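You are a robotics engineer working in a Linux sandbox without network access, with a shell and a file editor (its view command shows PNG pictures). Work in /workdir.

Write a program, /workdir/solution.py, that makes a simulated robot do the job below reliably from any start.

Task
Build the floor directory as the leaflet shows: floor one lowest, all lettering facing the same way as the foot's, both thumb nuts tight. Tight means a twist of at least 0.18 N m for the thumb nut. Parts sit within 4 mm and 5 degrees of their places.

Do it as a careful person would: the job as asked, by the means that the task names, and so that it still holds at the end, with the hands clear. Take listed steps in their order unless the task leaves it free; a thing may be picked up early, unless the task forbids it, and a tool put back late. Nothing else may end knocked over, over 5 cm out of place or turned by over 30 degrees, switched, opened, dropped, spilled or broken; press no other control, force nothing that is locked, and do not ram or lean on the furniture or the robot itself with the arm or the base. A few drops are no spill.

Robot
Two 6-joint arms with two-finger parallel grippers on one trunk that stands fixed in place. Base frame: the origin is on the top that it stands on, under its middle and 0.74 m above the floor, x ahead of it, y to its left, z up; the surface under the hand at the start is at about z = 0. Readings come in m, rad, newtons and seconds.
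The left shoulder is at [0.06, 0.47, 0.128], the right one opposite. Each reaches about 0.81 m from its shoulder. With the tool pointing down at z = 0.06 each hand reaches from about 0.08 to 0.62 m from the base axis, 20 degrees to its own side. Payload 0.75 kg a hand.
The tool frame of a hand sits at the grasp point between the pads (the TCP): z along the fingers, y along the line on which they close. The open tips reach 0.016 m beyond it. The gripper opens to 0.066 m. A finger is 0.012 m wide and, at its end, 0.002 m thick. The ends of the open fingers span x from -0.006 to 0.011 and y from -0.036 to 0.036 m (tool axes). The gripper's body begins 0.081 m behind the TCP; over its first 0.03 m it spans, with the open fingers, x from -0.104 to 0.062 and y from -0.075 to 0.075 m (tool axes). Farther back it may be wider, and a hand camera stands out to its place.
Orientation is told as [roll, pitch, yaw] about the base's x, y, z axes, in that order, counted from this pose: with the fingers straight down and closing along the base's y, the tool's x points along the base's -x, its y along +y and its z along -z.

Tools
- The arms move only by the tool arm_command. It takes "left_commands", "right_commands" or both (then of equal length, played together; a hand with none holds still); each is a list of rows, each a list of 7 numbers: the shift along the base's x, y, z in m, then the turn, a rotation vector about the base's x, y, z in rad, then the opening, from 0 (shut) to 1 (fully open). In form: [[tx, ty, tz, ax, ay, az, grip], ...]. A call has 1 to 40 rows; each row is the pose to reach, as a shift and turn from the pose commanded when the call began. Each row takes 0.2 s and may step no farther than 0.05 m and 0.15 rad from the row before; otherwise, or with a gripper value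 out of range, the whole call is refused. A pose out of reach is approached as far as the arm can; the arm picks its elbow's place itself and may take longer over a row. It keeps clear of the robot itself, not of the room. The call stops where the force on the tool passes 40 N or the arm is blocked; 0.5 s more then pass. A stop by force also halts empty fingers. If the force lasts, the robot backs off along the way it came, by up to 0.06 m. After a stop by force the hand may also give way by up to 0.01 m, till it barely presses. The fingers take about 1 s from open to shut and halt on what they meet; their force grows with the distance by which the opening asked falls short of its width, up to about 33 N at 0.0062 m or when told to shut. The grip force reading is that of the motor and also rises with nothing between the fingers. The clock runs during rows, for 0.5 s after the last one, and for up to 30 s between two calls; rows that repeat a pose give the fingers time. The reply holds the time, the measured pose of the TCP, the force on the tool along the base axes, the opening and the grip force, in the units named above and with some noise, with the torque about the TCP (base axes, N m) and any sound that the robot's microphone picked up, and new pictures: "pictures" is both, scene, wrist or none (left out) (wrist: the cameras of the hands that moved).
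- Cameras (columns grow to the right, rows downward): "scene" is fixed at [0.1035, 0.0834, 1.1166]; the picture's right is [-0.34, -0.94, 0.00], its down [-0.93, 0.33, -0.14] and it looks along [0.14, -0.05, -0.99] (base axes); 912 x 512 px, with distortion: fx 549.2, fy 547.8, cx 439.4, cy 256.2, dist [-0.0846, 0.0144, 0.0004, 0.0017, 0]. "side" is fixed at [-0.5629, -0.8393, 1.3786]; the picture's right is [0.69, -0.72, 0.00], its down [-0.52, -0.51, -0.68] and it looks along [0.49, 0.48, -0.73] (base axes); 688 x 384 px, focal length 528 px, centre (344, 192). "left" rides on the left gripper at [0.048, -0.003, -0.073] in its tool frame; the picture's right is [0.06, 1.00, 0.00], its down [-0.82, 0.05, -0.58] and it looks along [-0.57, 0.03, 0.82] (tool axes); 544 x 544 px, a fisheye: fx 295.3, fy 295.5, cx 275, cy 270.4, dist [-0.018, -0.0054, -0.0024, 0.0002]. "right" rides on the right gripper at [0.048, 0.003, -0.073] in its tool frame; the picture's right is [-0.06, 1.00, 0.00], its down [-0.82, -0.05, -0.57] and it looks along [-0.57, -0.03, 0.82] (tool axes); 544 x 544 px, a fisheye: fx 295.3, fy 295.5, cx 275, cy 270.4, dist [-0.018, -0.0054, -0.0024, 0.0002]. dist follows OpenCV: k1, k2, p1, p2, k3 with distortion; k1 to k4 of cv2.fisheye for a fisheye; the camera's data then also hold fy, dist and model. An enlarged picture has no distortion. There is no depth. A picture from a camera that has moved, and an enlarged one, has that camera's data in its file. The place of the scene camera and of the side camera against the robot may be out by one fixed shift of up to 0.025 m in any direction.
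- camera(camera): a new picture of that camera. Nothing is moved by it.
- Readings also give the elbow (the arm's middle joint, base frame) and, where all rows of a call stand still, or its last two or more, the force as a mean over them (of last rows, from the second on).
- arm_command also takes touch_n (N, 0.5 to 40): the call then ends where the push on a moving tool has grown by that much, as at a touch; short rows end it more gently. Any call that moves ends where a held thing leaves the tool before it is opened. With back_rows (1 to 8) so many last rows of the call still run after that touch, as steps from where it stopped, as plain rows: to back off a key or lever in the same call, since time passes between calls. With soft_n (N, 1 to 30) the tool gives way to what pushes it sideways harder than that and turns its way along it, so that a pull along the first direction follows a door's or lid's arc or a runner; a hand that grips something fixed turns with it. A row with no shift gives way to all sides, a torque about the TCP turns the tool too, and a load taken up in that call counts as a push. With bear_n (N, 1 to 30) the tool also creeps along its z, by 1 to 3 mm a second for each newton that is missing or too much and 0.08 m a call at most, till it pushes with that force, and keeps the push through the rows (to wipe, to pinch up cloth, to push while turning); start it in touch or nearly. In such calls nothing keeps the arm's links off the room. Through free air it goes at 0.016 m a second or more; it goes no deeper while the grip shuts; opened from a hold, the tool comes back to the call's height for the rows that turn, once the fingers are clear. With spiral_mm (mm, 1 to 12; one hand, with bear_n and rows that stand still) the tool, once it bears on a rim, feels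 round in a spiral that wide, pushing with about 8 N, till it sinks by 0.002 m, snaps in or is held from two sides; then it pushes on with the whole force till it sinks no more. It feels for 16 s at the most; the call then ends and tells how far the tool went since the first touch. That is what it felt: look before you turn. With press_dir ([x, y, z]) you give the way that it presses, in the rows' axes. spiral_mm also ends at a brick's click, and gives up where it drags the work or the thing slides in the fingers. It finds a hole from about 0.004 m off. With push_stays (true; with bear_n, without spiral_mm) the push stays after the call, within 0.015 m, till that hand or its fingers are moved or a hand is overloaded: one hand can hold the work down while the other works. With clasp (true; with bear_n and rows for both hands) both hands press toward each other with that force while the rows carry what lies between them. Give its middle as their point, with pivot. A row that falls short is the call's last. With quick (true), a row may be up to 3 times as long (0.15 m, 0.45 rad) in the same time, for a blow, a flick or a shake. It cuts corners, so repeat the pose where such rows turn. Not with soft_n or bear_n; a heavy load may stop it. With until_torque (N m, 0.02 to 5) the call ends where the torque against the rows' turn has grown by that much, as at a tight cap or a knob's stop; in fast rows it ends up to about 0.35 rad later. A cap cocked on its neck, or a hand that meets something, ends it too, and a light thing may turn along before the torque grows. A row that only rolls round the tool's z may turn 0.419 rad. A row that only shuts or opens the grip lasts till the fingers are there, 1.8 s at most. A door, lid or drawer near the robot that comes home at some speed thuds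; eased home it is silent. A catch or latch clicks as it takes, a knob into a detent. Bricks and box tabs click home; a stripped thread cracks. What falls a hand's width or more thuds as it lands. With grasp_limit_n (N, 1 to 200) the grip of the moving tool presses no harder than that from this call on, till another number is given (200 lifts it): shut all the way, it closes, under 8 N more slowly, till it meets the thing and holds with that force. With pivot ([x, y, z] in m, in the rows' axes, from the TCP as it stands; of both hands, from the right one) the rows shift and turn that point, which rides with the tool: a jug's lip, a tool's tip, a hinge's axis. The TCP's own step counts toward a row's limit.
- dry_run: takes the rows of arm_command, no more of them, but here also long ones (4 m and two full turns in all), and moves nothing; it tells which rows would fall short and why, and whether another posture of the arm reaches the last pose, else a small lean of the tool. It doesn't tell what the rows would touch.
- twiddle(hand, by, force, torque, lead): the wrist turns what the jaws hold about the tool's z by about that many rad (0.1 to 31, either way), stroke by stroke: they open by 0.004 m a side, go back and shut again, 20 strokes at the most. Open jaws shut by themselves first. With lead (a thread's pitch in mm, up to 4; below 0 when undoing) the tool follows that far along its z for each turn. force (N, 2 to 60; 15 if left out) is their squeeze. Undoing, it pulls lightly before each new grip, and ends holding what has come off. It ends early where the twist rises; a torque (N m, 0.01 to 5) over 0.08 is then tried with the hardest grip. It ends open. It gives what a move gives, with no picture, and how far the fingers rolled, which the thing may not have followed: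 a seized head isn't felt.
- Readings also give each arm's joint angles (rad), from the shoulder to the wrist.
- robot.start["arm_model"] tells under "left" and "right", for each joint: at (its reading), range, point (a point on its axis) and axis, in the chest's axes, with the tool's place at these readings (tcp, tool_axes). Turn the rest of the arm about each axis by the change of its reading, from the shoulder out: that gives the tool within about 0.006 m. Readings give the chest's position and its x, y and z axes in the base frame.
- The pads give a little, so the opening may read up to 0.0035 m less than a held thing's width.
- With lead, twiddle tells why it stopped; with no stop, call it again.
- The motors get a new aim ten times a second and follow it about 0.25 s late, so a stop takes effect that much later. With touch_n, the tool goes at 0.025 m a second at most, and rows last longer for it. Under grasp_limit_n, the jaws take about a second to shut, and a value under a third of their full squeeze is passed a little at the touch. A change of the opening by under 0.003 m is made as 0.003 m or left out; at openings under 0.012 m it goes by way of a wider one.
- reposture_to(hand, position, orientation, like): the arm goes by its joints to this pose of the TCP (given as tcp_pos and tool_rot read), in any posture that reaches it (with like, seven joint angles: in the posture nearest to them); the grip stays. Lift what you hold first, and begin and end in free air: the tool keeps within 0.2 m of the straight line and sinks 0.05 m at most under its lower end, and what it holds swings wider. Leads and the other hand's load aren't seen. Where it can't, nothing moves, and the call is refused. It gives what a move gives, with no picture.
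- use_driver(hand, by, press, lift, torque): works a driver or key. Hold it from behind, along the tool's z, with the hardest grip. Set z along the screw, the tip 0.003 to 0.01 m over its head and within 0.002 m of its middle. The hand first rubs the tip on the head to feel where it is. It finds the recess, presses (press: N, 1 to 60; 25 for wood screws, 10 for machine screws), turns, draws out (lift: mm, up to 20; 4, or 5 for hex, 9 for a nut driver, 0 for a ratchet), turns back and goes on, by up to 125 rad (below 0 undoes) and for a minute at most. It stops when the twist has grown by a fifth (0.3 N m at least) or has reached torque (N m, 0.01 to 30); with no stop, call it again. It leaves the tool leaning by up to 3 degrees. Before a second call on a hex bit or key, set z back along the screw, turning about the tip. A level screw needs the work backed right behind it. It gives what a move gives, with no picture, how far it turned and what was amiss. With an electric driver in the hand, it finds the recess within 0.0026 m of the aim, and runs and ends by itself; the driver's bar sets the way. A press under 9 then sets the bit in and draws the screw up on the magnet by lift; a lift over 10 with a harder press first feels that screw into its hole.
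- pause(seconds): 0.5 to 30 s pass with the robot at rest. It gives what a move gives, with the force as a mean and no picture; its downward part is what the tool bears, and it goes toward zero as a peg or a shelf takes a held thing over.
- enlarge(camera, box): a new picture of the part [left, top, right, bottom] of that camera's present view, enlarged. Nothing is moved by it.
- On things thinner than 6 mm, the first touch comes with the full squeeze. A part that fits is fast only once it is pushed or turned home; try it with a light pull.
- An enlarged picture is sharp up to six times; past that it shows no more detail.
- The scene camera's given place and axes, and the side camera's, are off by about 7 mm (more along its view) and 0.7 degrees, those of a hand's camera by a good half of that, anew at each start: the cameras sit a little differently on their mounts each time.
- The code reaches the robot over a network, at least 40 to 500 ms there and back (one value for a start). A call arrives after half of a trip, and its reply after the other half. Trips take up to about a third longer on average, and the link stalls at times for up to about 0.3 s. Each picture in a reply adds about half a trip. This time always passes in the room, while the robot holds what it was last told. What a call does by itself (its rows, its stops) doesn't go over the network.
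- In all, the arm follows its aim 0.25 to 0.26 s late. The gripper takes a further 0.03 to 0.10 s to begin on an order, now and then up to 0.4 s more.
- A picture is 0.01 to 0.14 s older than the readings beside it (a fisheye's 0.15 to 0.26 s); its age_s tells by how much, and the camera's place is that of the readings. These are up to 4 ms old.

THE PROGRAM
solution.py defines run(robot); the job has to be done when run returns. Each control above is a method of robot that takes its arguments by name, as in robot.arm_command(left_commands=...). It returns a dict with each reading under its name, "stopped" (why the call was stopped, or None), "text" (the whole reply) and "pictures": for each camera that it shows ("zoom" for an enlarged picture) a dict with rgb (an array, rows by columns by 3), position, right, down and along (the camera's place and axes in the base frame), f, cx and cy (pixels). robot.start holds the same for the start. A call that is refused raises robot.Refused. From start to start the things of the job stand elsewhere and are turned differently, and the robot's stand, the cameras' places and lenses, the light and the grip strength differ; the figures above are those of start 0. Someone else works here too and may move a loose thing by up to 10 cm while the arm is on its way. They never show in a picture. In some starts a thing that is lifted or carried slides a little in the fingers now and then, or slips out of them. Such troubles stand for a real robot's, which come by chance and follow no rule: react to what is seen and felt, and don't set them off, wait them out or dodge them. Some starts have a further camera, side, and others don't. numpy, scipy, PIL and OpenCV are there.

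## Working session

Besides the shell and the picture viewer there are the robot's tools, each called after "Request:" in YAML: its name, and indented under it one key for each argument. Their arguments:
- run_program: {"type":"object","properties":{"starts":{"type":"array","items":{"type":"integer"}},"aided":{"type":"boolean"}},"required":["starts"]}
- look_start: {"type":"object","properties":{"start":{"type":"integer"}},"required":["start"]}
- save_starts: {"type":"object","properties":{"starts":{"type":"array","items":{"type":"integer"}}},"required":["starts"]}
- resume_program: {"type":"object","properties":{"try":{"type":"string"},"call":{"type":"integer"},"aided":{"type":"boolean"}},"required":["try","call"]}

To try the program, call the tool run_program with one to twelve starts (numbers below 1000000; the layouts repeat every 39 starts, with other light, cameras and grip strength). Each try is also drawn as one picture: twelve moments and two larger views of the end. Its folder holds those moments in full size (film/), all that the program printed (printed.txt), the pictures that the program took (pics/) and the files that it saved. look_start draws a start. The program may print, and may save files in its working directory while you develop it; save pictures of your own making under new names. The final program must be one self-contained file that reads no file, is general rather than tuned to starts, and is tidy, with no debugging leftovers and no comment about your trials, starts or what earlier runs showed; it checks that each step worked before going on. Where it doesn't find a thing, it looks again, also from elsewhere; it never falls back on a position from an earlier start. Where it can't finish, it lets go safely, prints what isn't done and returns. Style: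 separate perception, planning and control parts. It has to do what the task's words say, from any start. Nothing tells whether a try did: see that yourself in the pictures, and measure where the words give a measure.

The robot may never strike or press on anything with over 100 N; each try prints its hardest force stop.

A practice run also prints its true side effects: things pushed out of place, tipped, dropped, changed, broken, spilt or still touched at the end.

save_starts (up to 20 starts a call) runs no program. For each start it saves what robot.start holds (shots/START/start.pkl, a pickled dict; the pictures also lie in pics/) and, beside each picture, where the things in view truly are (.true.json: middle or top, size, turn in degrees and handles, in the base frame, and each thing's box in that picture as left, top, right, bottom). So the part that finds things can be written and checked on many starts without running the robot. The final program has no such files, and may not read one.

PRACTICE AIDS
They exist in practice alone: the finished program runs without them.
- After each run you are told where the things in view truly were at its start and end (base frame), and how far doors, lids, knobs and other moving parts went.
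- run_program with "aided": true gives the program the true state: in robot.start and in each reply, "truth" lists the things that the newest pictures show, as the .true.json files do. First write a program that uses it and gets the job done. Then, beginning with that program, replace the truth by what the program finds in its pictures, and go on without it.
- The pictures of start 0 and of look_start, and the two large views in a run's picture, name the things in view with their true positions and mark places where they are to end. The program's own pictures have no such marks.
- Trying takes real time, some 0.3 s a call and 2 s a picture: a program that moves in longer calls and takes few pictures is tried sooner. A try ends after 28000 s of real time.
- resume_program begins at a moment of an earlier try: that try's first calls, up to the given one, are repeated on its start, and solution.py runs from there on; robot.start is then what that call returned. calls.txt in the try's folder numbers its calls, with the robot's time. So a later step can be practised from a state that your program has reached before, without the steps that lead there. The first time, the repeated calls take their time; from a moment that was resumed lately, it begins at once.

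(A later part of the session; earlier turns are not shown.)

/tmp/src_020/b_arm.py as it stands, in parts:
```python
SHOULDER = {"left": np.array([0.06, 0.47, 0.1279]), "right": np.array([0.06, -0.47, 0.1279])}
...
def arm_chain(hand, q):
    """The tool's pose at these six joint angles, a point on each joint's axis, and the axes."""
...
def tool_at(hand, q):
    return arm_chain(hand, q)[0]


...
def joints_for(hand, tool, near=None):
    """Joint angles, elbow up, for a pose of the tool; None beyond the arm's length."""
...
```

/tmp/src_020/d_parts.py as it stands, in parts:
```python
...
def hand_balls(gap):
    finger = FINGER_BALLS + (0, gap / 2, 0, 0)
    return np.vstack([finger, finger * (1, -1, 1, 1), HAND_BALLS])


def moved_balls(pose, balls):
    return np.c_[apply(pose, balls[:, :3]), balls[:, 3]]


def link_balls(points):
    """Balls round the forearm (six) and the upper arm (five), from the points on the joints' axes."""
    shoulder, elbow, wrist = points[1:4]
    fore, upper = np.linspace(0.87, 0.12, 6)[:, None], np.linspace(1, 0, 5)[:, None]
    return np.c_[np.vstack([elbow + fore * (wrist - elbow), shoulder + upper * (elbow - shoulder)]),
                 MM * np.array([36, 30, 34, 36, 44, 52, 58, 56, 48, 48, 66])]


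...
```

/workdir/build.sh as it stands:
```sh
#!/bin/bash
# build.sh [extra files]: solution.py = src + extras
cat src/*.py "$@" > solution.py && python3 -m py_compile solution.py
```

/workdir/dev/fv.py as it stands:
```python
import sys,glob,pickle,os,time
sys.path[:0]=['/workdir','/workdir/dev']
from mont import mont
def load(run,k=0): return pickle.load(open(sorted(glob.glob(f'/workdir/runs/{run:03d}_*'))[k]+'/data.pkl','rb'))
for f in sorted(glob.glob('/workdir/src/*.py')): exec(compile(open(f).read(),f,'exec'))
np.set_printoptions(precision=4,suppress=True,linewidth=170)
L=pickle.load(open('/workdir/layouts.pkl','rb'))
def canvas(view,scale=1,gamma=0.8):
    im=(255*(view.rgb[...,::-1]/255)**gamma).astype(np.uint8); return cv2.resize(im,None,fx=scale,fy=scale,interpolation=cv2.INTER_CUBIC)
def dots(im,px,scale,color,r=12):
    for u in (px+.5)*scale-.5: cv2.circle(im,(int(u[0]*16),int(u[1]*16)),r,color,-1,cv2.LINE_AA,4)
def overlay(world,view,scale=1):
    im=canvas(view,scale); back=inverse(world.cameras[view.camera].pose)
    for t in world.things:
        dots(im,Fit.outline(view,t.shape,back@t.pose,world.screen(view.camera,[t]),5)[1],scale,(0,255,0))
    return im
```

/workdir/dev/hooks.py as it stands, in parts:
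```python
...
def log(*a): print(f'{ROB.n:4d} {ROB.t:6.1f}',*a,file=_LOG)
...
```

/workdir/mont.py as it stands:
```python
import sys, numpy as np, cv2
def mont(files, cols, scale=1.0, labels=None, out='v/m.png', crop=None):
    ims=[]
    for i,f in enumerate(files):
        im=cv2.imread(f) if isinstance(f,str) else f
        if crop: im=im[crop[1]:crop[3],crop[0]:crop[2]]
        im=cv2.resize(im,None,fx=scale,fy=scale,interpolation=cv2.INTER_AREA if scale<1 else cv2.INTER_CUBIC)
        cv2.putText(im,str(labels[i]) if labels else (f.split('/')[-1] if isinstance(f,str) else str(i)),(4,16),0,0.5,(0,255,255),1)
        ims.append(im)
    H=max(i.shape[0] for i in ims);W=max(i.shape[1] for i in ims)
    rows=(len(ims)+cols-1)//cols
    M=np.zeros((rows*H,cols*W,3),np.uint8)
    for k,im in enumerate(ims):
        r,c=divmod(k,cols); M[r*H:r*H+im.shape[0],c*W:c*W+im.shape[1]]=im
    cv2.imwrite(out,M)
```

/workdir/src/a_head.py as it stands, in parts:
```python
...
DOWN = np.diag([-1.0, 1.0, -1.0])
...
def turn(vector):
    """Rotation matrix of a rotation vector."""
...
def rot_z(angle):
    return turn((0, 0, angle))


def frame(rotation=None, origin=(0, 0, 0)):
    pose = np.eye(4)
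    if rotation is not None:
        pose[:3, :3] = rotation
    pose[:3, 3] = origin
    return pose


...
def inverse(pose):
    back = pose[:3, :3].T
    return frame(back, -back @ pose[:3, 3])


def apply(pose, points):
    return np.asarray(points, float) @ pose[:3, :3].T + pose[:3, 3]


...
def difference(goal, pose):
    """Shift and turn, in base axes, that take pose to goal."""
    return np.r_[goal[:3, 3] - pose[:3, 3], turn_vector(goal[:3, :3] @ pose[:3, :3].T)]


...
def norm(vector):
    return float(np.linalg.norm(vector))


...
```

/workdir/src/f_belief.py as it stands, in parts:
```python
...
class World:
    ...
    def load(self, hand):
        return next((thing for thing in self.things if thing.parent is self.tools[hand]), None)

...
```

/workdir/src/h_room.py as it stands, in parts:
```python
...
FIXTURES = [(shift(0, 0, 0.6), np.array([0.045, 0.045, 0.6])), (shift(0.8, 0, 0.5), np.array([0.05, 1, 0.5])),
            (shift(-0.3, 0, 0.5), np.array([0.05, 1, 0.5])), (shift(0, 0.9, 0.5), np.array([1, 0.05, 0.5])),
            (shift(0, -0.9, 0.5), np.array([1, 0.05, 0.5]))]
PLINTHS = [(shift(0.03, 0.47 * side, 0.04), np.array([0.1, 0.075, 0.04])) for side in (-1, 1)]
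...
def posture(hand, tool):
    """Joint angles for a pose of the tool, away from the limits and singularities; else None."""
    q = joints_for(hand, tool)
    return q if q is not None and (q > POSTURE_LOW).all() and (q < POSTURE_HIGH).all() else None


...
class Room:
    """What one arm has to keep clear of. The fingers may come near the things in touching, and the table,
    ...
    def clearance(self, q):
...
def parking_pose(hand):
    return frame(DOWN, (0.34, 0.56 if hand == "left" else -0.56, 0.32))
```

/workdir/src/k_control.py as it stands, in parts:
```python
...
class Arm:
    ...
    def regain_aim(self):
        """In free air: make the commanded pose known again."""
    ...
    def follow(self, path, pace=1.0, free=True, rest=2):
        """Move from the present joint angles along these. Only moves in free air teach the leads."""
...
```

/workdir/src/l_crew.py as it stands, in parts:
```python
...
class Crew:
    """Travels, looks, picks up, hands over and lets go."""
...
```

```bash
cd /workdir; cut -c1-330 runs/024_start100/log.txt | head -40
```

```text
 326  548.4 RESUMED /workdir/runs/022_start100/ck_0326_548.2.pkl 548.4
 326  548.4 STEP green
 326  548.4 CLOSE_ON left green pad[-86.   0.  14.] z[0.5, 0.0, -0.87] x[0.9, -0.0, 0.5]
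 327  556.9 TEXT left joints allow a turn about the tool's z of: [4.712, -1.396]
 327  556.9   follow left err [-0.9  1.1 -0.4] q [-0.08, -0.71, 2.77, -0.6, 0.93, -1.64] dq [ 5.2 -0.2 -0.3  5.   7.   4.2] aim-read [  6.9 -17.2   1.9  -3.7   1.8  -2.7] side [ 1. -1.  1. -1. -1. -1.] bias [ 0.2  1.5  3.7 -3.1  3.  -0.3  1.8 -1.5  3.   5.  -1.9  1. ]
 327  556.9  travel left [210.4 366.2  81.5] err [-0.9  1.1 -0.4]
 328  556.9   fit left  rack        n=951 m=0.91 |x|=1.2 [-0.1 -0.3  0.2] [ 0.  -0.1  0.3]
 328  556.9   fit left  green       n= 91 m=0.98 |x|=0.3 [-0.1 -0.   0.1] [-0.1 -0.   0.1]
 329  559.0 TEXT left hand out of reach, approached as far as the arm can: row 3 (row 3: the arm would meet the robot's body; short by 0.007 m and 0.0 rad)
 329  559.0 TEXT left joints allow a turn about the tool's z of: [0.873, -0.175]
 329  559.0   follow left err [  1.6  -5.8 -14. ] q [-0.23, -0.54, 2.83, -0.72, 0.68, -1.58] dq [-51.8  77.4  15.1 -48.5 -92.3  27.8] aim-read [-54.6  75.8  17.1 -54.1 -93.2  32.8] side [-1.  1.  1. -1. -1.  1.] bias [ -7.    1.5   3.7 -10.3  -4.2  -0.3   1.8   5.7  10.2   5.   -1.9   8.2]
 330  559.0   fit left  rack        n=929 m=0.92 |x|=0.6 [-0.   0.   0.3] [ 0.  -0.1  0.1]
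 330  559.0   fit left  green       n=101 m=1.00 |x|=0.2 [-0.1  0.1  0.1] [-0. -0.  0.]
 331  560.8 TEXT left hand out of reach, approached as far as the arm can: row 2 (row 2: the arm would meet the robot's body; short by 0.006 m and 0.0 rad)
 331  560.8 TEXT left joints allow a turn about the tool's z of: [0.873, -0.175]
 331  560.8   follow left err [  7.6 -14.5 -30.6] q [-0.29, -0.43, 2.84, -0.85, 0.56, -1.48] dq [-106.1  193.9   26.8 -180.6 -214.8  132.1] aim-read [-116.1  199.5   35.9 -193.4 -222.9  144.3] side [-1.  1.  1. -1. -1.  1.] bias [-14.2   1.5   3.7 -17.5 -11.4  -0.3   1.8  12.9  17.4   5.   -1.9  15.4]
 332  562.1 TEXT left hand out of reach, approached as far as the arm can: row 3 (row 3: the arm would meet the robot's body; short by 0.003 m and 0.0 rad)
 332  562.1 TEXT left joints allow a turn about the tool's z of: [0.873, 0.0]
 332  562.1   follow left err [ 12.2 -16.4 -31. ] q [-0.29, -0.43, 2.84, -0.85, 0.56, -1.48] dq [-116.   215.9   19.1 -192.2 -236.6  131.6] aim-read [-133.2  228.8   35.4 -212.2 -252.   151. ] side [-1.  1.  1. -1. -1.  1.] bias [-21.4   1.5   3.7 -24.7 -18.6  -0.3   1.8  20.1  24.6   5.   -1.9  22.6]
 333  563.8 TEXT left joints allow a turn about the tool's z of: [0.873, 0.0]
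 333  563.8   follow left err [ 15.3 -16.7 -29.7] q [-0.29, -0.43, 2.84, -0.85, 0.56, -1.48] dq [-113.   225.1   11.1 -196.9 -239.6  137.2] aim-read [-137.4  245.1   34.7 -224.1 -262.2  163.9] side [-1.  1.  1. -1. -1.  1.] bias [-28.6   1.5   3.7 -30.  -25.8  -0.3   1.8  27.3  30.    5.   -1.9  29.8]
 334  564.9 TEXT left joints allow a turn about the tool's z of: [0.873, 0.0]
 335  566.6 TEXT left joints allow a turn about the tool's z of: [4.712, -0.175]
 336  568.3 TEXT left joints allow a turn about the tool's z of: [4.538, -1.571]
 336  568.3   follow left err [  5.8 -18.  -35. ] q [0.04, -0.83, 2.74, -0.56, 1.13, -1.6] dq [-192.1   79.2   91.9  -20.1 -230.5 -118.9] aim-read [-187.3   63.1   80.6  -12.6 -228.4  -85.1] side [ 1. -1. -1.  1.  1.  1.] bias [-28.6   1.5   3.7 -30.  -25.8  -0.3   1.8  27.3  30.    5.   -1.9  29.8]
 336  568.3 TROUBLE the green is not where it should be ['fetch', 'bring', 'pick', 'close_on']
 336  568.3 RECOVER ['green']
 336  568.3 CHECKPOINT trouble real 602
 336  568.3 Traceback (most recent call last):
  File "solution.py", line 2817, in run
    try: JOB.work()
         ~~~~~~~~^^
  File "solution.py", line 2599, in work
    self.persist(step)
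    ~~~~~~~~~~~~^^^^^^
  File "solution.py", line 2607, in persist
    self.recovery.clear_up(self.doubted, self.landings)
    ~~~~~~~~~~~~~~~~~~~~~~^^^^^^^^^^^^^^^^^^^^^^^^^^^^^
  File "solution.py", line 2748, in f
    r=old(s,*a,**k)
```

```bash
cd /workdir; python3 - <<'E'
import re,numpy as np
for s in range(100,112):
    prev={'left':0,'right':0}; last=''
    out=[]
    for l in open(f'/workdir/runs/022_start{s}/log.txt'):
        if 'CLOSE_ON' in l or 'STEP' in l: last=' '.join(l.split()[:1]+l.split()[2:6])
        m=re.search(r'travel (\w+) \[(.*?)\] err \[(.*?)\]',l)
        if m:
            e=np.linalg.norm([float(x) for x in m[3].split()])
            if e>8 and prev[m[1]]<6: out.append(f'{l.split()[0]} {m[1]} {e:.0f} ({last})')
            prev[m[1]]=e
    print(s,out)
E
for s in 101 103 105; do grep -E " off |WITHDRAW" runs/022_start$s/log.txt | cut -c1-80 | grep -B1 WITHDRAW | head -12; done
```

```text
100 ['340 left 36 (326 CLOSE_ON left green pad[-86.)']
101 []
102 []
103 ['79 right 9 (68 CLOSE_ON right second post)']
104 ['78 right 10 (66 CLOSE_ON right second post)']
105 []
106 ['163 left 17 (151 CLOSE_ON left orange pad[-86.)']
107 []
108 ['76 right 10 (64 CLOSE_ON right second post)', '103 left 9 (101 CLOSE_ON left red pad[-86.)', '298 left 14 (285 CLOSE_ON right yellow pad[-8.6)']
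109 ['316 left 14 (304 CLOSE_ON left blue pad[-86.)', '444 left 22 (353 CLOSE_ON left purple pad[-51.6)', '449 right 10 (353 CLOSE_ON left purple pad[-51.6)', '484 left 15 (482 CLOSE_ON left purple pad[-86.)', '505 left 13 (503 CLOSE_ON left purple pad[-86.)']
110 []
111 []
 187  367.7  off [ -0.7 -10.8   4.2  -0.9  -3.1  -0.2]
 187  367.7 WITHDRAW
--
 211  413.4  off [-1.6 -7.8  4.  -1.7 -3.2 -0.6]
 211  413.4 WITHDRAW
--
 235  459.2  off [-3.3 -8.7  4.  -3.5 -2.3 -0.5]
 235  459.2 WITHDRAW
--
 333  650.7  off [-1.6  1.7  6.3 -2.1  0.4 -7.7]
 333  650.7 WITHDRAW
--
 200  408.6  off [ 1.5  0.7 -6.3  0.8 -0.3 10.8]
 200  408.6 WITHDRAW
 217  441.9  off [ 0.6  0.6 -8.  -0.1 -0.8  9.2]
 217  441.9 WITHDRAW
--
 289  583.4  off [ 1.5  0.  -5.8  0.9 -0.5  9.8]
 289  583.4 WITHDRAW
--
 314  631.6  off [ 0.3  0.4 -4.9 -0.7 -2.1 15.1]
 314  631.6 WITHDRAW
 192  324.9  off [ 1.7  1.6 -2.2  1.2 -2.9 12.3]
 192  324.9 WITHDRAW
 214  359.5  off [ 1.9  0.8 -7.6  0.8 -1.2 14. ]
 214  359.5 WITHDRAW
 233  389.3  off [ 1.2  0.7 -2.2  0.9 -0.6  9.1]
 233  389.3 WITHDRAW
 252  421.5  off [  3.    0.6 -13.6   1.1   0.3  14.9]
 252  421.5 WITHDRAW
 274  459.0  off [ 1.   0.8 -5.   0.7 -1.6  5.7]
 277  467.4 WITHDRAW
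 327  566.1  off [ 1.   0.7 -5.8  0.4 -1.3  9.6]
 327  566.1 WITHDRAW
```

```bash
cd /workdir; cat > /tmp/x.py <<'E'

import pickle,time
def run(robot):
    crew=Crew(robot); crew.world
    for hand,arm in crew.arms.items():
        arm.regain_aim(); arm.follow([arm.limb.joints + (0, -0.25, 0, 0, 0.25, 0), posture(hand, parking_pose(hand))])
    arm=crew.arms['left']
    arm.follow([np.array([-0.08,-0.6,2.4,-0.3,1.1,-1.0])])
    for q in ([-0.29,-0.43,2.84,-0.85,0.56,-1.48],[-0.08,-0.71,2.77,-0.6,0.93,-1.64]):
        t=time.time(); r=robot.dry_run(left_commands=[difference(tool_at('left',np.array(q)),arm.aim).tolist()+[0.3]])
        print(time.time()-t,{k:v for k,v in r.items() if k!='pictures'})
    r=robot.arm_command(left_commands=[[0,0,0,0,0,0,1]]); print({k:v for k,v in r.items() if k!='pictures'})
E
./build.sh /tmp/x.py
```

```text
(no output)
```

Request:
run_program:
  starts: [100]

```text
start 100: the program ran to its end; ended at 14 s after 8 calls; force stops 0; side effects: none; picture: runs/025_start100/film.png
truly, at the start (base frame, m): grooved post middle [0.311, -0.322, 0.123], turned 151.0 degrees; grooved post middle [0.278, -0.383, 0.123], turned -119.0 degrees; top rail middle [0.532, -0.335, 0.01], turned 123.0 degrees; floor slat middle [0.305, 0.268, 0.019], turned -72.0 degrees; floor slat middle [0.22, 0.24, 0.019], turned -72.0 degrees; floor slat middle [0.362, 0.287, 0.019], turned -72.0 degrees; floor slat middle [0.248, 0.25, 0.019], turned -72.0 degrees; floor slat middle [0.191, 0.231, 0.019], turned -72.0 degrees; floor slat middle [0.334, 0.277, 0.019], turned -72.0 degrees; floor slat middle [0.277, 0.259, 0.019], turned -72.0 degrees; welcome plate middle [0.391, 0.296, 0.029], turned -72.0 degrees; thumb nut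 middle [0.253, -0.239, 0.009], turned 89.0 degrees; thumb nut middle [0.419, -0.067, 0.009], turned 10.0 degrees; sign foot middle [0.33, -0.07, 0.018], turned -90.0 degrees; slat holder middle [0.291, 0.264, 0.007], turned -72.0 degrees; leaflet middle [0.601, 0.029, 0.133], turned -85.0 degrees
truly, at the end (base frame, m): grooved post middle [0.311, -0.322, 0.123], turned 151.0 degrees; grooved post middle [0.278, -0.383, 0.123], turned -119.0 degrees; top rail middle [0.532, -0.335, 0.01], turned 123.0 degrees; floor slat middle [0.305, 0.268, 0.019], turned -72.0 degrees; floor slat middle [0.22, 0.24, 0.019], turned -72.0 degrees; floor slat middle [0.362, 0.287, 0.019], turned -72.0 degrees; floor slat middle [0.248, 0.25, 0.019], turned -72.0 degrees; floor slat middle [0.191, 0.231, 0.019], turned -72.0 degrees; floor slat middle [0.334, 0.277, 0.019], turned -72.0 degrees; floor slat middle [0.277, 0.259, 0.019], turned -72.0 degrees; welcome plate middle [0.391, 0.296, 0.029], turned -72.0 degrees; thumb nut middle [0.253, -0.239, 0.009], turned 89.0 degrees; thumb nut middle [0.419, -0.067, 0.009], turned 10.0 degrees; slat holder middle [0.291, 0.264, 0.007], turned -72.0 degrees; post holder middle [0.294, -0.352, 0.015], turned -119.0 degrees
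1.0900099277496338 {'stopped': None, 'text': "left hand would fall short: row 1 (row 1: the arm would meet the robot's body; short by 0.018 m and 0.105 rad; no clear posture reaches the last pose from here; it does with the tool turned by [-0.07, 0.209, -0.14] rad about the base axes)", 'left hand would fall short': "row 1 (row 1: the arm would meet the robot's body; short by 0.018 m and 0.105 rad; no clear posture reaches the last pose from here; it does with the tool turned by [-0.07, 0.209, -0.14] rad about the base axes)"}
0.3209869861602783 {'stopped': None, 'text': 'every row is in reach', 'every row is in reach': ''}
{'stopped': None, 'text': "time_s: 13.9\nleft_tcp_pos: [0.2762, 0.4014, 0.1552]\nleft_tool_rot: [-0.345, 0.119, 1.004]\nleft_ft_force: [7.9, 0.9, 2.3]\nleft_mean force: [8.01, 0.85, 3.42]\nleft_wrist_torque: [0.1, 0.29, -0.14]\nleft_finger_gap: 0.0659\nleft_grip_force: 0.1\nleft_joint angles: [0.079, -0.602, 0.0, 2.398, 0.293, 1.105, 1.002]\nleft_elbow: [-0.06, 0.4789, 0.409]\nright_tcp_pos: [0.3392, -0.5592, 0.3201]\nright_tool_rot: [-0.002, -0.002, 0.003]\nright_ft_force: [8.3, -2.6, 4.5]\nright_mean force: [7.43, -1.81, 5.33]\nright_wrist_torque: [0.08, 0.21, -0.02]\nright_finger_gap: 0.0659\nright_grip_force: 0.0\nright_joint angles: [-0.309, -0.178, 0.0, 1.457, 0.0, 1.861, -0.312]\nright_elbow: [0.0651, -0.4721, 0.4338]\nleft joints allow a turn about the tool's z of: [4.014, -1.92]\nchest position: [-0.0001, -0.0, 0.1282]\nchest axes: [[1.0, 0.0, 0.0], [0.0, 1.0, 0.0], [0.0, 0.0, 1.0]]", 'time_s': 13.9, 'left_tcp_pos': [0.2762, 0.4014, 0.1552], 'left_tool_rot': [-0.345, 0.119, 1.004], 'left_ft_force': [7.9, 0.9, 2.3], 'left_mean force': [8.01, 0.85, 3.42], 'left_wrist_torque': [0.1, 0.29, -0.14], 'left_finger_gap': 0.0659, 'left_grip_force': 0.1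, 'left_joint angles': [0.079, -0.602, 0.0, 2.398, 0.293, 1.105, 1.002], 'left_elbow': [-0.06, 0.4789, 0.409], 'right_tcp_pos': [0.3392, -0.5592, 0.3201], 'right_tool_rot': [-0.002, -0.002, 0.003], 'right_ft_force': [8.3, -2.6, 4.5], 'right_mean force': [7.43, -1.81, 5.33], 'right_wrist_torque': [0.08, 0.21, -0.02], 'right_finger_gap': 0.0659, 'right_grip_force': 0.0, 'right_joint angles': [-0.309, -0.178, 0.0, 1.457, 0.0, 1.861, -0.312], 'right_elbow': [0.0651, -0.4721, 0.4338], "left joints allow a turn about the tool's z of": [4.014, -1.92], 'chest position': [-0.0001, -0.0, 0.1282], 'chest axes': [[1.0, 0.0, 0.0], [0.0, 1.0, 0.0], [0.0, 0.0, 1.0]]}
```

```bash
cd /workdir; cat > /tmp/x.py <<'E'

import pickle,time,re
def run(robot):
    crew=Crew(robot)
    for hand,arm in crew.arms.items():
        arm.regain_aim(); arm.follow([arm.limb.joints + (0, -0.25, 0, 0, 0.25, 0), posture(hand, parking_pose(hand))])
    arm=crew.arms['left']; R=np.random.default_rng(1); data=[]; t0=time.time()
    room=Room(crew.world,'left',0.02,touching=[],alone=True)
    for q0 in ([-0.6,-0.2,1.9,0,1.4,-1.2],[-0.6,-0.2,1.9,0,1.4,1.2],[-1.3,0.1,1.5,0,1.5,0]):
        q0=np.array(q0); arm.follow([q0]); q0=joints_for('left',arm.aim,q0); n=0
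        while n<(260 if q0[0]>-1 else 120):
            if q0[0]>-1: p=np.array([R.uniform(0.05,0.35),R.uniform(0.15,0.62),R.uniform(0.005,0.3)**1.5/0.3**.5])
            else: p=np.array([R.uniform(-0.02,0.25),R.uniform(-0.15,0.2),R.uniform(0.005,0.4)])
            a=R.uniform(0,2*np.pi); T=frame(turn(R.uniform(0,1.1)*np.array([np.cos(a),np.sin(a),0]))@rot_z(R.uniform(-np.pi,np.pi))@DOWN,p)
            q=posture('left',T)
            if q is None or abs(q[5]-q0[5])>1.9 or not -0.02<room.clearance(q)<0.05: continue
            if q0[0]>-1 and q[2]<2.3: continue
            qs=[q0+(q-q0)*s for s in (.3,.5,.65,.75,.83,.89,.93,.97,1)]
            rows=[difference(tool_at('left',x),arm.aim) for x in qs+[qs[1]]]
            if max(norm(r[3:]) for r in rows)>2.9: continue
            try: text=robot.dry_run(left_commands=[r.tolist()+[0.3] for r in rows])['text']
            except robot.Refused as e: text='REFUSED '+str(e)
            data.append((qs,text)); n+=1
        pickle.dump(data,open('data.pkl','wb')); print(len(data),time.time()-t0)
E
./build.sh /tmp/x.py
```

```text
(no output)
```

Request:
run_program:
  starts: [100]

```text
start 100: the program ran to its end; ended at 141 s after 647 calls; force stops 0; side effects: none; picture: runs/026_start100/film.png
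truly, at the start (base frame, m): grooved post middle [0.311, -0.322, 0.123], turned 151.0 degrees; grooved post middle [0.278, -0.383, 0.123], turned -119.0 degrees; top rail middle [0.532, -0.335, 0.01], turned 123.0 degrees; floor slat middle [0.305, 0.268, 0.019], turned -72.0 degrees; floor slat middle [0.22, 0.24, 0.019], turned -72.0 degrees; floor slat middle [0.362, 0.287, 0.019], turned -72.0 degrees; floor slat middle [0.248, 0.25, 0.019], turned -72.0 degrees; floor slat middle [0.191, 0.231, 0.019], turned -72.0 degrees; floor slat middle [0.334, 0.277, 0.019], turned -72.0 degrees; floor slat middle [0.277, 0.259, 0.019], turned -72.0 degrees; welcome plate middle [0.391, 0.296, 0.029], turned -72.0 degrees; thumb nut middle [0.253, -0.239, 0.009], turned 89.0 degrees; thumb nut middle [0.419, -0.067, 0.009], turned 10.0 degrees; sign foot middle [0.33, -0.07, 0.018], turned -90.0 degrees; slat holder middle [0.291, 0.264, 0.007], turned -72.0 degrees; leaflet middle [0.601, 0.029, 0.133], turned -85.0 degrees
truly, at the end (base frame, m): grooved post middle [0.311, -0.322, 0.123], turned 151.0 degrees; grooved post middle [0.278, -0.383, 0.123], turned -119.0 degrees; top rail middle [0.532, -0.335, 0.01], turned 123.0 degrees; floor slat middle [0.305, 0.268, 0.019], turned -72.0 degrees; floor slat middle [0.22, 0.24, 0.019], turned -72.0 degrees; floor slat middle [0.362, 0.287, 0.019], turned -72.0 degrees; floor slat middle [0.248, 0.25, 0.019], turned -72.0 degrees; floor slat middle [0.191, 0.231, 0.019], turned -72.0 degrees; floor slat middle [0.334, 0.277, 0.019], turned -72.0 degrees; floor slat middle [0.277, 0.259, 0.019], turned -72.0 degrees; welcome plate middle [0.391, 0.296, 0.029], turned -72.0 degrees; thumb nut middle [0.253,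 -0.239, 0.009], turned 89.0 degrees; thumb nut middle [0.419, -0.067, 0.009], turned 10.0 degrees; sign foot middle [0.33, -0.07, 0.018], turned -90.0 degrees; slat holder middle [0.291, 0.264, 0.007], turned -72.0 degrees; post holder middle [0.294, -0.352, 0.015], turned -119.0 degrees
260 124.64879751205444
520 245.2430408000946
640 290.604856967926
```

```bash
cd /workdir; python3 - <<'E'
import pickle,re,collections
D=pickle.load(open('runs/026_start100/data.pkl','rb'))
c=collections.Counter(re.sub(r'[\d.]+','#',t.split('(')[1].split(';')[0]) if '(' in t else t[:40] for _,t in D); print(c)
for _,t in [d for d in D if '(' in d[1]][:8]: print(t[:300])
E
```

```text
Counter({'every row is in reach': 450, "row #: the arm would meet the robot's body": 190})
left hand would fall short: row 8, 9 (row 8: the arm would meet the robot's body; short by 0.012 m and 0.052 rad; another posture of the arm reaches the last pose)
left hand would fall short: row 7, 8, 9, 10 (row 7: the arm would meet the robot's body; short by 0.012 m and 0.087 rad; another posture of the arm reaches the last pose)
left hand would fall short: row 9 (row 9: the arm would meet the robot's body; short by 0.007 m and 0.035 rad; another posture of the arm reaches the last pose)
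left hand would fall short: row 7, 8, 9, 10 (row 7: the arm would meet the robot's body; short by 0.012 m and 0.105 rad; another posture of the arm reaches the last pose)
left hand would fall short: row 7, 8, 9, 10 (row 7: the arm would meet the robot's body; short by 0.005 m and 0.07 rad; another posture of the arm reaches the last pose)
left hand would fall short: row 5, 6, 7, 8, 9, 10 (row 5: the arm would meet the robot's body; short by 0.013 m and 0.122 rad; another posture of the arm reaches the last pose)
left hand would fall short: row 9 (row 9: the arm would meet the robot's body; short by 0.009 m and 0.017 rad; another posture of the arm reaches the last pose)
left hand would fall short: row 5, 6, 7, 8, 9, 10 (row 5: the arm would meet the robot's body; short by 0.003 m and 0.035 rad; another posture of the arm reaches the last pose)
```

```bash
cd /workdir; cat > dev/sc.py <<'E'
from fv import *
import re
D=pickle.load(open('runs/026_start100/data.pkl','rb'))
ok=[];bad=[]
for qs,t in D:
    n=int(re.search(r'row (\d+)',t)[1]) if '(' in t else 99
    for k,q in enumerate(qs,1):
        if k<n and k>3: ok.append(q)
        if k==n: bad.append(q)
def feats(q):
    tool,points,_=arm_chain('left',q); links=link_balls(points); hand=moved_balls(tool,hand_balls(0.02)); b=np.vstack([hand,links[:6]])
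    def box(p,h): o=np.maximum(np.abs(apply(inverse(p),b[:,:3]))-h,0); return np.linalg.norm(o,axis=1)-b[:,3]
    d={'mast':box(*FIXTURES[0]),'plinth':box(*PLINTHS[1]),'table':b[:,2]-b[:,3]}
    for k in range(7,11): d[f'up{k}']=np.linalg.norm(hand[:,:3]-links[k,:3],axis=1)-hand[:,3]-links[k,3]
    return d
if __name__=='__main__':
    print(len(ok),len(bad))
    for q in bad[::3]:
        d=feats(q); print(q.round(2),' '.join(f'{k}:{v.min()*1e3:4.0f}({v.argmin():2d})' for k,v in d.items()))
E
python3 dev/sc.py
```

```text
3270 190
[ 0.44 -0.41  2.78  0.45  0.57  0.53] mast: 356(28) plinth:  28(10) table:   4( 5) up7: 140(17) up8:  98(17) up9:  70(17) up10:  44(10)
[-0.69 -0.46  2.59  0.35  1.28  0.28] mast: 301(19) plinth:  40( 8) table:  65( 5) up7: 152(17) up8: 116(22) up9:  76(22) up10:  41(10)
[-0.33 -0.51  2.61 -0.02  1.16 -0.73] mast: 347(10) plinth:  43( 2) table:  52( 5) up7: 150(17) up8: 122(17) up9:  77(14) up10:  38(14)
[ 0.45 -0.53  2.53 -0.02  1.26 -1.66] mast: 344(28) plinth:  49( 2) table:  77( 5) up7: 155(17) up8: 104(14) up9:  61(14) up10:  37(14)
[-1.19 -0.36  2.6   0.23  1.15 -1.73] mast: 224(17) plinth:  15( 3) table:  35( 5) up7: 151(17) up8: 111(14) up9:  60(14) up10:  24(14)
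[ 0.31 -0.99  2.69 -0.42  1.84 -2.24] mast: 324(28) plinth:  37( 5) table: 117( 5) up7:  82(20) up8:  26(20) up9:  -6(20) up10: -17( 9)
[-0.81 -0.5   2.62  0.33  1.46 -1.05] mast: 290(17) plinth:  24( 0) table:  71( 5) up7: 141(14) up8:  90(14) up9:  52(14) up10:  10(21)
[ 1.25 -0.25  2.66 -0.1   0.97 -0.65] mast: 381(28) plinth:  22(21) table:   1( 5) up7: 147(17) up8: 115(17) up9:  91(14) up10:  42(14)
[ 1.61 -0.67  2.62 -0.35  1.54 -0.21] mast: 267(28) plinth:  18( 0) table:  98( 0) up7: 136(22) up8:  85(22) up9:  42(21) up10:   4( 4)
[ 0.05 -0.04  2.92 -1.73  0.87  0.52] mast: 331(21) plinth:  25(14) table:   6( 0) up7: 134(17) up8:  82(17) up9:  41(17) up10:  19(17)
[ 0.72 -1.11  2.74 -0.17  1.19 -0.23] mast: 242(28) plinth:  30( 1) table:  90( 0) up7: 143(17) up8: 104(17) up9:  47(22) up10:  -8(21)
[ 1.13  0.27  2.35 -0.18  1.42 -0.58] mast: 519(28) plinth:  14( 0) table:  -5(19) up7: 167(17) up8: 133(14) up9: 107(14) up10:  86( 3)
[ 0.06 -0.92  2.71 -0.25  1.43 -1.99] mast: 358(14) plinth:   5( 0) table:  81( 5) up7: 138(14) up8:  79(14) up9:  25(20) up10: -13( 4)
[-1.01 -0.33  2.74  0.6   0.92 -0.89] mast: 264(17) plinth:   4(21) table:   9( 5) up7: 143(17) up8: 104(17) up9:  80(17) up10:  32(22)
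[-1.67 -0.16  2.54  0.51  1.55 -0.18] mast: 165(17) plinth:  17( 6) table:  76(19) up7: 139(22) up8:  92(21) up9:  57(21) up10:  46( 9)
[-0.78 -0.21  2.39  0.13  1.46 -2.22] mast: 273(17) plinth:  33( 1) table:  67( 5) up7: 137(20) up8: 107(20) up9:  82(14) up10:  62( 3)
[-0.12 -0.04  2.57  0.6   1.36 -0.12] mast: 373(28) plinth:  38( 6) table:  40(19) up7: 153(17) up8: 111(22) up9:  76(21) up10:  55(21)
[-1.37 -0.49  2.59  0.03  1.18 -2.14] mast: 219(17) plinth:  41( 3) table:  54( 5) up7: 152(17) up8: 110(20) up9:  67(14) up10:  32(14)
[-1.23 -0.04  2.39  0.26  1.65 -2.65] mast: 162(17) plinth:   6( 0) table:  75( 5) up7:  92(20) up8:  70(20) up9:  76(20) up10:  47( 2)
[ 0.03 -0.69  2.63  0.69  1.92 -2.14] mast: 370(28) plinth:  86(21) table: 161( 5) up7:  89(14) up8:  38(14) up9:  14(14) up10:  21(21)
[ 0.45 -0.6   2.57  0.03  1.33 -1.2 ] mast: 335(28) plinth:  23( 0) table:  78( 5) up7: 151(14) up8:  96(14) up9:  51(14) up10:  25( 4)
[-0.11 -0.46  2.67 -0.52  1.06 -0.3 ] mast: 338( 5) plinth:  45( 4) table:  47( 0) up7: 146(17) up8: 113(17) up9:  89(14) up10:  35(14)
[ 0.74  0.15  2.33  0.15  1.45 -1.93] mast: 470(28) plinth:  28( 0) table:  17( 5) up7: 147(14) up8: 110(14) up9:  90(14) up10:  81( 3)
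[ 0.19 -0.33  2.72 -0.97  0.85 -2.02] mast: 370(28) plinth:  16(19) table:  39( 5) up7: 143(17) up8: 106(17) up9:  66(20) up10:   8(20)
[-0.88 -0.08  2.37 -0.23  1.61 -0.05] mast: 214(10) plinth:  31( 0) table:  82( 0) up7: 138(22) up8:  98(21) up9:  76(21) up10:  55( 0)
[-0.66 -0.25  2.63  0.08  0.88 -1.27] mast: 302(22) plinth:  38(14) table:   1( 5) up7: 149(17) up8: 119(17) up9:  89(14) up10:  43(14)
[ 1.14 -0.3   2.76 -0.92  1.11 -0.89] mast: 366(28) plinth:  21(20) table:  46(19) up7: 141(17) up8: 101(17) up9:  67(14) up10:  23(14)
[-1.41  0.04  2.38  0.01  1.58 -0.03] mast: 126(17) plinth:  24( 0) table:  49(19) up7: 141(22) up8:  98(21) up9:  73(21) up10:  54( 0)
[ 0.15 -0.27  2.42 -0.05  1.41 -0.85] mast: 375(28) plinth:  57( 0) table:  68( 5) up7: 159(14) up8: 115(14) up9:  86(14) up10:  63( 3)
[-0.67 -0.41  2.65  0.63  1.64 -0.71] mast: 310(17) plinth:  45( 5) table: 103( 5) up7: 134(22) up8:  79(22) up9:  30(21) up10:  10(21)
[-0.7  -0.58  2.62 -0.    1.09 -1.15] mast: 294(10) plinth:  30( 2) table:  60( 0) up7: 150(17) up8: 120(14) up9:  67(14) up10:  26(14)
[ 0.5  -0.44  2.55  0.24  1.25 -2.22] mast: 352(28) plinth:  25( 2) table:  63( 5) up7: 151(20) up8: 111(20) up9:  66(14) up10:  35(14)
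[-1.27 -0.35  2.57  0.17  1.16 -1.28] mast: 205(10) plinth:  30( 3) table:  39( 5) up7: 153(17) up8: 117(14) up9:  71(14) up10:  41(14)
[ 0.56 -0.44  2.63  0.23  1.1   1.  ] mast: 349(28) plinth:  14( 8) table:  42( 0) up7: 149(17) up8: 119(17) up9:  65(10) up10:  21(10)
[ 0.57 -0.39  2.56  0.27  1.2   0.89] mast: 358(28) plinth:  26( 8) table:  56( 0) up7: 154(17) up8: 119(10) up9:  71(10) up10:  37(10)
[-0.65 -0.4   2.61  0.13  1.01  1.25] mast: 249(19) plinth:  32( 9) table:  34( 0) up7: 150(17) up8: 122(17) up9:  74(10) up10:  30(10)
[-0.9  -0.45  2.76 -0.02  0.7   2.59] mast: 243(14) plinth:  19(19) table:   6( 5) up7: 141(17) up8: 101(17) up9:  55(19) up10:  -5(19)
[-0.03 -0.55  2.55  0.05  1.36 -0.39] mast: 375(28) plinth:  39( 0) table:  77( 5) up7: 154(17) up8: 107(22) up9:  60(21) up10:  28(21)
[-0.76 -0.38  2.84 -0.63  0.61  1.58] mast: 209(19) plinth:   9(22) table:  -7( 0) up7: 138(17) up8:  91(17) up9:  58(17) up10:  34(10)
[-1.33 -0.59  2.61  0.01  1.2   1.9 ] mast: 211(14) plinth:  34( 7) table:  65( 0) up7: 150(17) up8: 107(10) up9:  55(10) up10:  20(10)
[-0.76 -0.61  2.66 -0.07  1.09  2.41] mast: 267(14) plinth:  16( 8) table:  52( 5) up7: 147(17) up8:  93(19) up9:  45(19) up10:  17(19)
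[-1.48 -0.99  2.61  0.01  1.49  1.14] mast: 262(20) plinth:  33( 5) table: 112( 5) up7: 132(10) up8:  76(10) up9:  30(10) up10:  -7( 8)
[-0.22 -0.25  2.65  0.68  1.3   2.76] mast: 372(28) plinth:  48( 4) table:  51( 0) up7: 111(19) up8:  56(19) up9:  12(20) up10:   2(20)
[-0.87 -0.88  2.71  0.21  1.09  1.07] mast: 245(20) plinth:  29( 7) table:  79( 5) up7: 144(17) up8: 108(17) up9:  51(10) up10:  -4(10)
[-1.09 -0.13  2.57  0.37  1.38  2.53] mast: 219(17) plinth:  12( 3) table:  36( 0) up7: 111(19) up8:  56(19) up9:  17(19) up10:  13(19)
[-1.42  0.13  2.4  -0.13  1.41  2.21] mast: 125(17) plinth:  38( 5) table:  14( 0) up7: 141(19) up8: 110(19) up9:  86(10) up10:  68( 9)
[-1.04 -0.36  2.62  0.07  1.03  1.67] mast: 215(20) plinth:  17( 9) table:  23( 0) up7: 149(17) up8: 120(17) up9:  68(10) up10:  24(10)
[-2.12  0.23  2.47  0.41  1.32  1.51] mast: 167(17) plinth:  10(19) table:  -5( 0) up7: 154(10) up8: 109(10) up9:  78(10) up10:  65(10)
[ 0.49 -0.01  2.49 -0.19  1.28  2.39] mast: 418(28) plinth:  35( 9) table:  11( 0) up7: 138(19) up8:  98(19) up9:  75(19) up10:  56(10)
[-0.62 -0.47  2.68 -0.02  0.93  1.57] mast: 246(20) plinth:  18( 9) table:  28( 5) up7: 146(17) up8: 112(17) up9:  69(10) up10:  16(10)
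[-1.13 -0.72  2.62  0.04  1.29 -0.44] mast: 250(10) plinth:  16( 0) table:  80( 5) up7: 150(17) up8: 108(22) up9:  57(21) up10:  15(21)
[-1.65  0.22  2.39  0.23  1.46  0.76] mast: 107(17) plinth:  29( 5) table:   9(20) up7: 158(10) up8: 115(10) up9:  88(10) up10:  69( 8)
[ 0.97 -0.36  2.56 -0.39  1.43  1.67] mast: 355(28) plinth:  37( 7) table:  68( 0) up7: 137(10) up8:  85(10) up9:  47(10) up10:  33(10)
[ 0.    0.15  2.49  0.28  1.34 -0.18] mast: 395(28) plinth:  18( 5) table:   3(19) up7: 158(17) up8: 115(22) up9:  75(21) up10:  51(21)
[-1.1  -0.86  2.6  -0.02  1.48  1.7 ] mast: 270(20) plinth:  24( 5) table: 102( 0) up7: 128(10) up8:  71(10) up9:  25(10) up10:  -6( 8)
[-0.55 -0.13  2.58  0.27  1.11  1.19] mast: 279(19) plinth:  34( 9) table:   6( 0) up7: 152(17) up8: 120(10) up9:  69(10) up10:  33(10)
[-0.76 -0.41  2.79 -0.37  0.43  2.22] mast: 229(20) plinth:  10(10) table:   6( 5) up7: 140(17) up8:  98(17) up9:  69(17) up10:  48(10)
[-0.55 -0.4   2.7   0.18  0.91  0.23] mast: 319(10) plinth:  32( 9) table:  14( 5) up7: 145(17) up8: 110(17) up9:  84(22) up10:  33(21)
[ 0.63 -0.63  2.92 -0.8   0.33  1.81] mast: 313(28) plinth:  32(22) table:  31( 5) up7: 134(17) up8:  82(17) up9:  41(17) up10:  20(17)
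[-1.27 -0.56  2.79  0.    0.71  0.71] mast: 177(20) plinth:  20(21) table:  16( 5) up7: 140(17) up8:  97(17) up9:  69(17) up10:  33(10)
[ 0.59 -0.52  2.63 -0.01  1.02  1.38] mast: 336(28) plinth:  35( 8) table:  47( 5) up7: 149(17) up8: 119(17) up9:  68(10) up10:  23(10)
[-0.99 -0.3   2.46  0.18  1.42  1.17] mast: 200(20) plinth:  21( 6) table:  70( 0) up7: 145(10) up8:  97(10) up9:  64(10) up10:  48( 9)
[-0.77 -0.07  2.37  0.08  1.47  0.63] mast: 237(19) plinth:  27( 5) table:  55( 0) up7: 161(22) up8: 125(10) up9:  99(21) up10:  71( 7)
[-1.36  0.74  1.13 -0.46  1.63 -0.5 ] mast:   6( 5) plinth: 244(28) table:  38( 0) up7: 233(22) up8: 286(21) up9: 339(14) up10: 379(14)
```

```bash
cd /workdir; cat > dev/sc2.py <<'E'
from sc import *
from scipy.optimize import minimize
Q=np.array(ok+bad); y=np.r_[np.zeros(len(ok)),np.ones(len(bad))]
m=Q[:,2]>1.9
T=np.array([tool_at('left',q) for q in Q[m]]); y=y[m]; 
S=SHOULDER['left']
def dist(p):
    pts=np.array([[0,0,z] for z in np.linspace(p[0],-0.2,9)])
    P=np.einsum('nij,kj->nki',T[:,:3,:3],pts)+T[:,None,:3,3]
    d=np.hypot(np.hypot(P[...,0]-S[0],P[...,1]-S[1]),np.maximum(P[...,2]-p[1],0))
    return d.min(1)
for a in (0.016,0,-0.02,-0.05):
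  for top in (0.03,0.06,0.09,0.128,0.16):
    d=dist([a,top]); b=np.sort(d[y==1]); th=b[-3]
    print(a,top,'bad pct',np.percentile(b,[10,50,90,97,100]).round(3),'ok below',(d[y==0]<th).sum(),'of',(y==0).sum(),'ok min',np.percentile(d[y==0],[0,1,5]).round(3))
# mast
for q in bad:
    if q[2]<1.9: d=feats(q); print(q.round(2),tool_at('left',q)[:3,3].round(3),' '.join(f'{k}:{v.min()*1e3:4.0f}({v.argmin():2d})' for k,v in d.items()))
E
python3 dev/sc2.py
```

```text
0.016 0.03 bad pct [0.121 0.146 0.183 0.194 0.224] ok below 1705 of 2681 ok min [0.098 0.121 0.138]
0.016 0.06 bad pct [0.111 0.141 0.174 0.188 0.211] ok below 1720 of 2681 ok min [0.093 0.109 0.125]
0.016 0.09 bad pct [0.107 0.14  0.168 0.18  0.199] ok below 1673 of 2681 ok min [0.074 0.097 0.112]
0.016 0.128 bad pct [0.104 0.139 0.163 0.176 0.194] ok below 1755 of 2681 ok min [0.061 0.079 0.1  ]
0.016 0.16 bad pct [0.101 0.137 0.161 0.173 0.194] ok below 1777 of 2681 ok min [0.035 0.067 0.093]
0 0.03 bad pct [0.129 0.151 0.183 0.194 0.224] ok below 1626 of 2681 ok min [0.107 0.131 0.147]
0 0.06 bad pct [0.119 0.145 0.174 0.188 0.21 ] ok below 1679 of 2681 ok min [0.106 0.118 0.134]
0 0.09 bad pct [0.111 0.143 0.169 0.18  0.199] ok below 1656 of 2681 ok min [0.088 0.105 0.12 ]
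0 0.128 bad pct [0.108 0.141 0.163 0.176 0.194] ok below 1742 of 2681 ok min [0.07  0.088 0.106]
0 0.16 bad pct [0.106 0.14  0.161 0.173 0.194] ok below 1748 of 2681 ok min [0.048 0.073 0.098]
-0.02 0.03 bad pct [0.14  0.159 0.184 0.194 0.224] ok below 1441 of 2681 ok min [0.118 0.144 0.159]
-0.02 0.06 bad pct [0.127 0.153 0.174 0.188 0.21 ] ok below 1594 of 2681 ok min [0.115 0.13  0.145]
-0.02 0.09 bad pct [0.119 0.148 0.169 0.18  0.199] ok below 1594 of 2681 ok min [0.099 0.115 0.131]
-0.02 0.128 bad pct [0.11  0.146 0.164 0.176 0.194] ok below 1702 of 2681 ok min [0.075 0.098 0.114]
-0.02 0.16 bad pct [0.108 0.145 0.163 0.173 0.194] ok below 1698 of 2681 ok min [0.061 0.083 0.103]
-0.05 0.03 bad pct [0.155 0.173 0.19  0.199 0.224] ok below 1129 of 2681 ok min [0.135 0.161 0.175]
-0.05 0.06 bad pct [0.143 0.164 0.179 0.188 0.21 ] ok below 1219 of 2681 ok min [0.132 0.146 0.161]
-0.05 0.09 bad pct [0.13  0.159 0.175 0.185 0.199] ok below 1386 of 2681 ok min [0.113 0.131 0.146]
-0.05 0.128 bad pct [0.117 0.155 0.173 0.184 0.194] ok below 1587 of 2681 ok min [0.085 0.11  0.128]
-0.05 0.16 bad pct [0.111 0.154 0.172 0.181 0.194] ok below 1604 of 2681 ok min [0.066 0.096 0.114]
[-1.36  0.74  1.13 -0.46  1.63 -0.5 ] [ 0.072 -0.008  0.052] mast:   6( 5) plinth: 244(28) table:  38( 0) up7: 233(22) up8: 286(21) up9: 339(14) up10: 379(14)
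```

```bash
cd /workdir; cat > dev/sc2.py <<'E'
from sc import *
from scipy.optimize import minimize
Q=np.array(ok+bad); y=np.r_[np.zeros(len(ok)),np.ones(len(bad))]
m=Q[:,2]>1.9; Q=Q[m]
T=np.array([tool_at('left',q) for q in Q]); y=y[m]; 
S=SHOULDER['left']
w=np.where(y>0,6,1)
def margin(p,n):
    B=p[:4*n].reshape(n,4); P=np.einsum('nij,kj->nki',T[:,:3,:3],B[:,:3]*.1)+T[:,None,:3,3]
    d=np.sqrt((P[...,0]-S[0])**2+(P[...,1]-S[1])**2+np.maximum(P[...,2]-p[-1]*.1,0)**2)-B[:,3]*.1
    return d.min(1)
R=np.random.default_rng(0)
for n in (1,2,3,4):
  best=None
  for k in range(8):
    p0=np.r_[np.c_[R.normal(size=(n,2))*.3,R.uniform(-1.8,0,n),np.full(n,1.4)].ravel(),.8]
    f=lambda p:(w*np.logaddexp(0,(2*y-1)*margin(p,n)/.003)).sum()
    r=minimize(f,p0,method='L-BFGS-B')
    if best is None or r.fun<best.fun: best=r
  d=margin(best.x,n); print(n,round(best.fun),best.x[:-1].reshape(n,4).round(2).tolist(),best.x[-1].round(2),'bad',np.percentile(d[y>0],[10,50,90,97,100]).round(3),'ok',np.percentile(d[y==0],[0,1,5,10]).round(3))
E
python3 dev/sc2.py
```

```text
1 1732 [[-0.12, -0.0, -0.64, 1.96]] 0.25 bad [-0.026 -0.01   0.006  0.016  0.035] ok [-0.048 -0.022 -0.007  0.001]
2 1474 [[-0.05, -0.01, -0.39, 1.76], [-0.15, -0.04, -1.09, 2.02]] 0.27 bad [-0.024 -0.008  0.004  0.011  0.03 ] ok [-0.043 -0.02  -0.006  0.002]
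3 1071 [[0.02, -0.32, -0.1, 1.41], [-0.14, -0.04, -1.17, 2.03], [0.04, 0.37, -0.13, 1.39]] 0.29 bad [-0.023 -0.008  0.001  0.009  0.043] ok [-0.028 -0.015 -0.004  0.003]
4 1070 [[0.11, -0.17, -0.78, 1.59], [0.04, 0.4, -0.1, 1.36], [-0.13, -0.03, -1.15, 2.03], [0.02, -0.32, -0.1, 1.41]] 0.28 bad [-0.023 -0.009  0.001  0.009  0.044] ok [-0.027 -0.015 -0.004  0.004]
```

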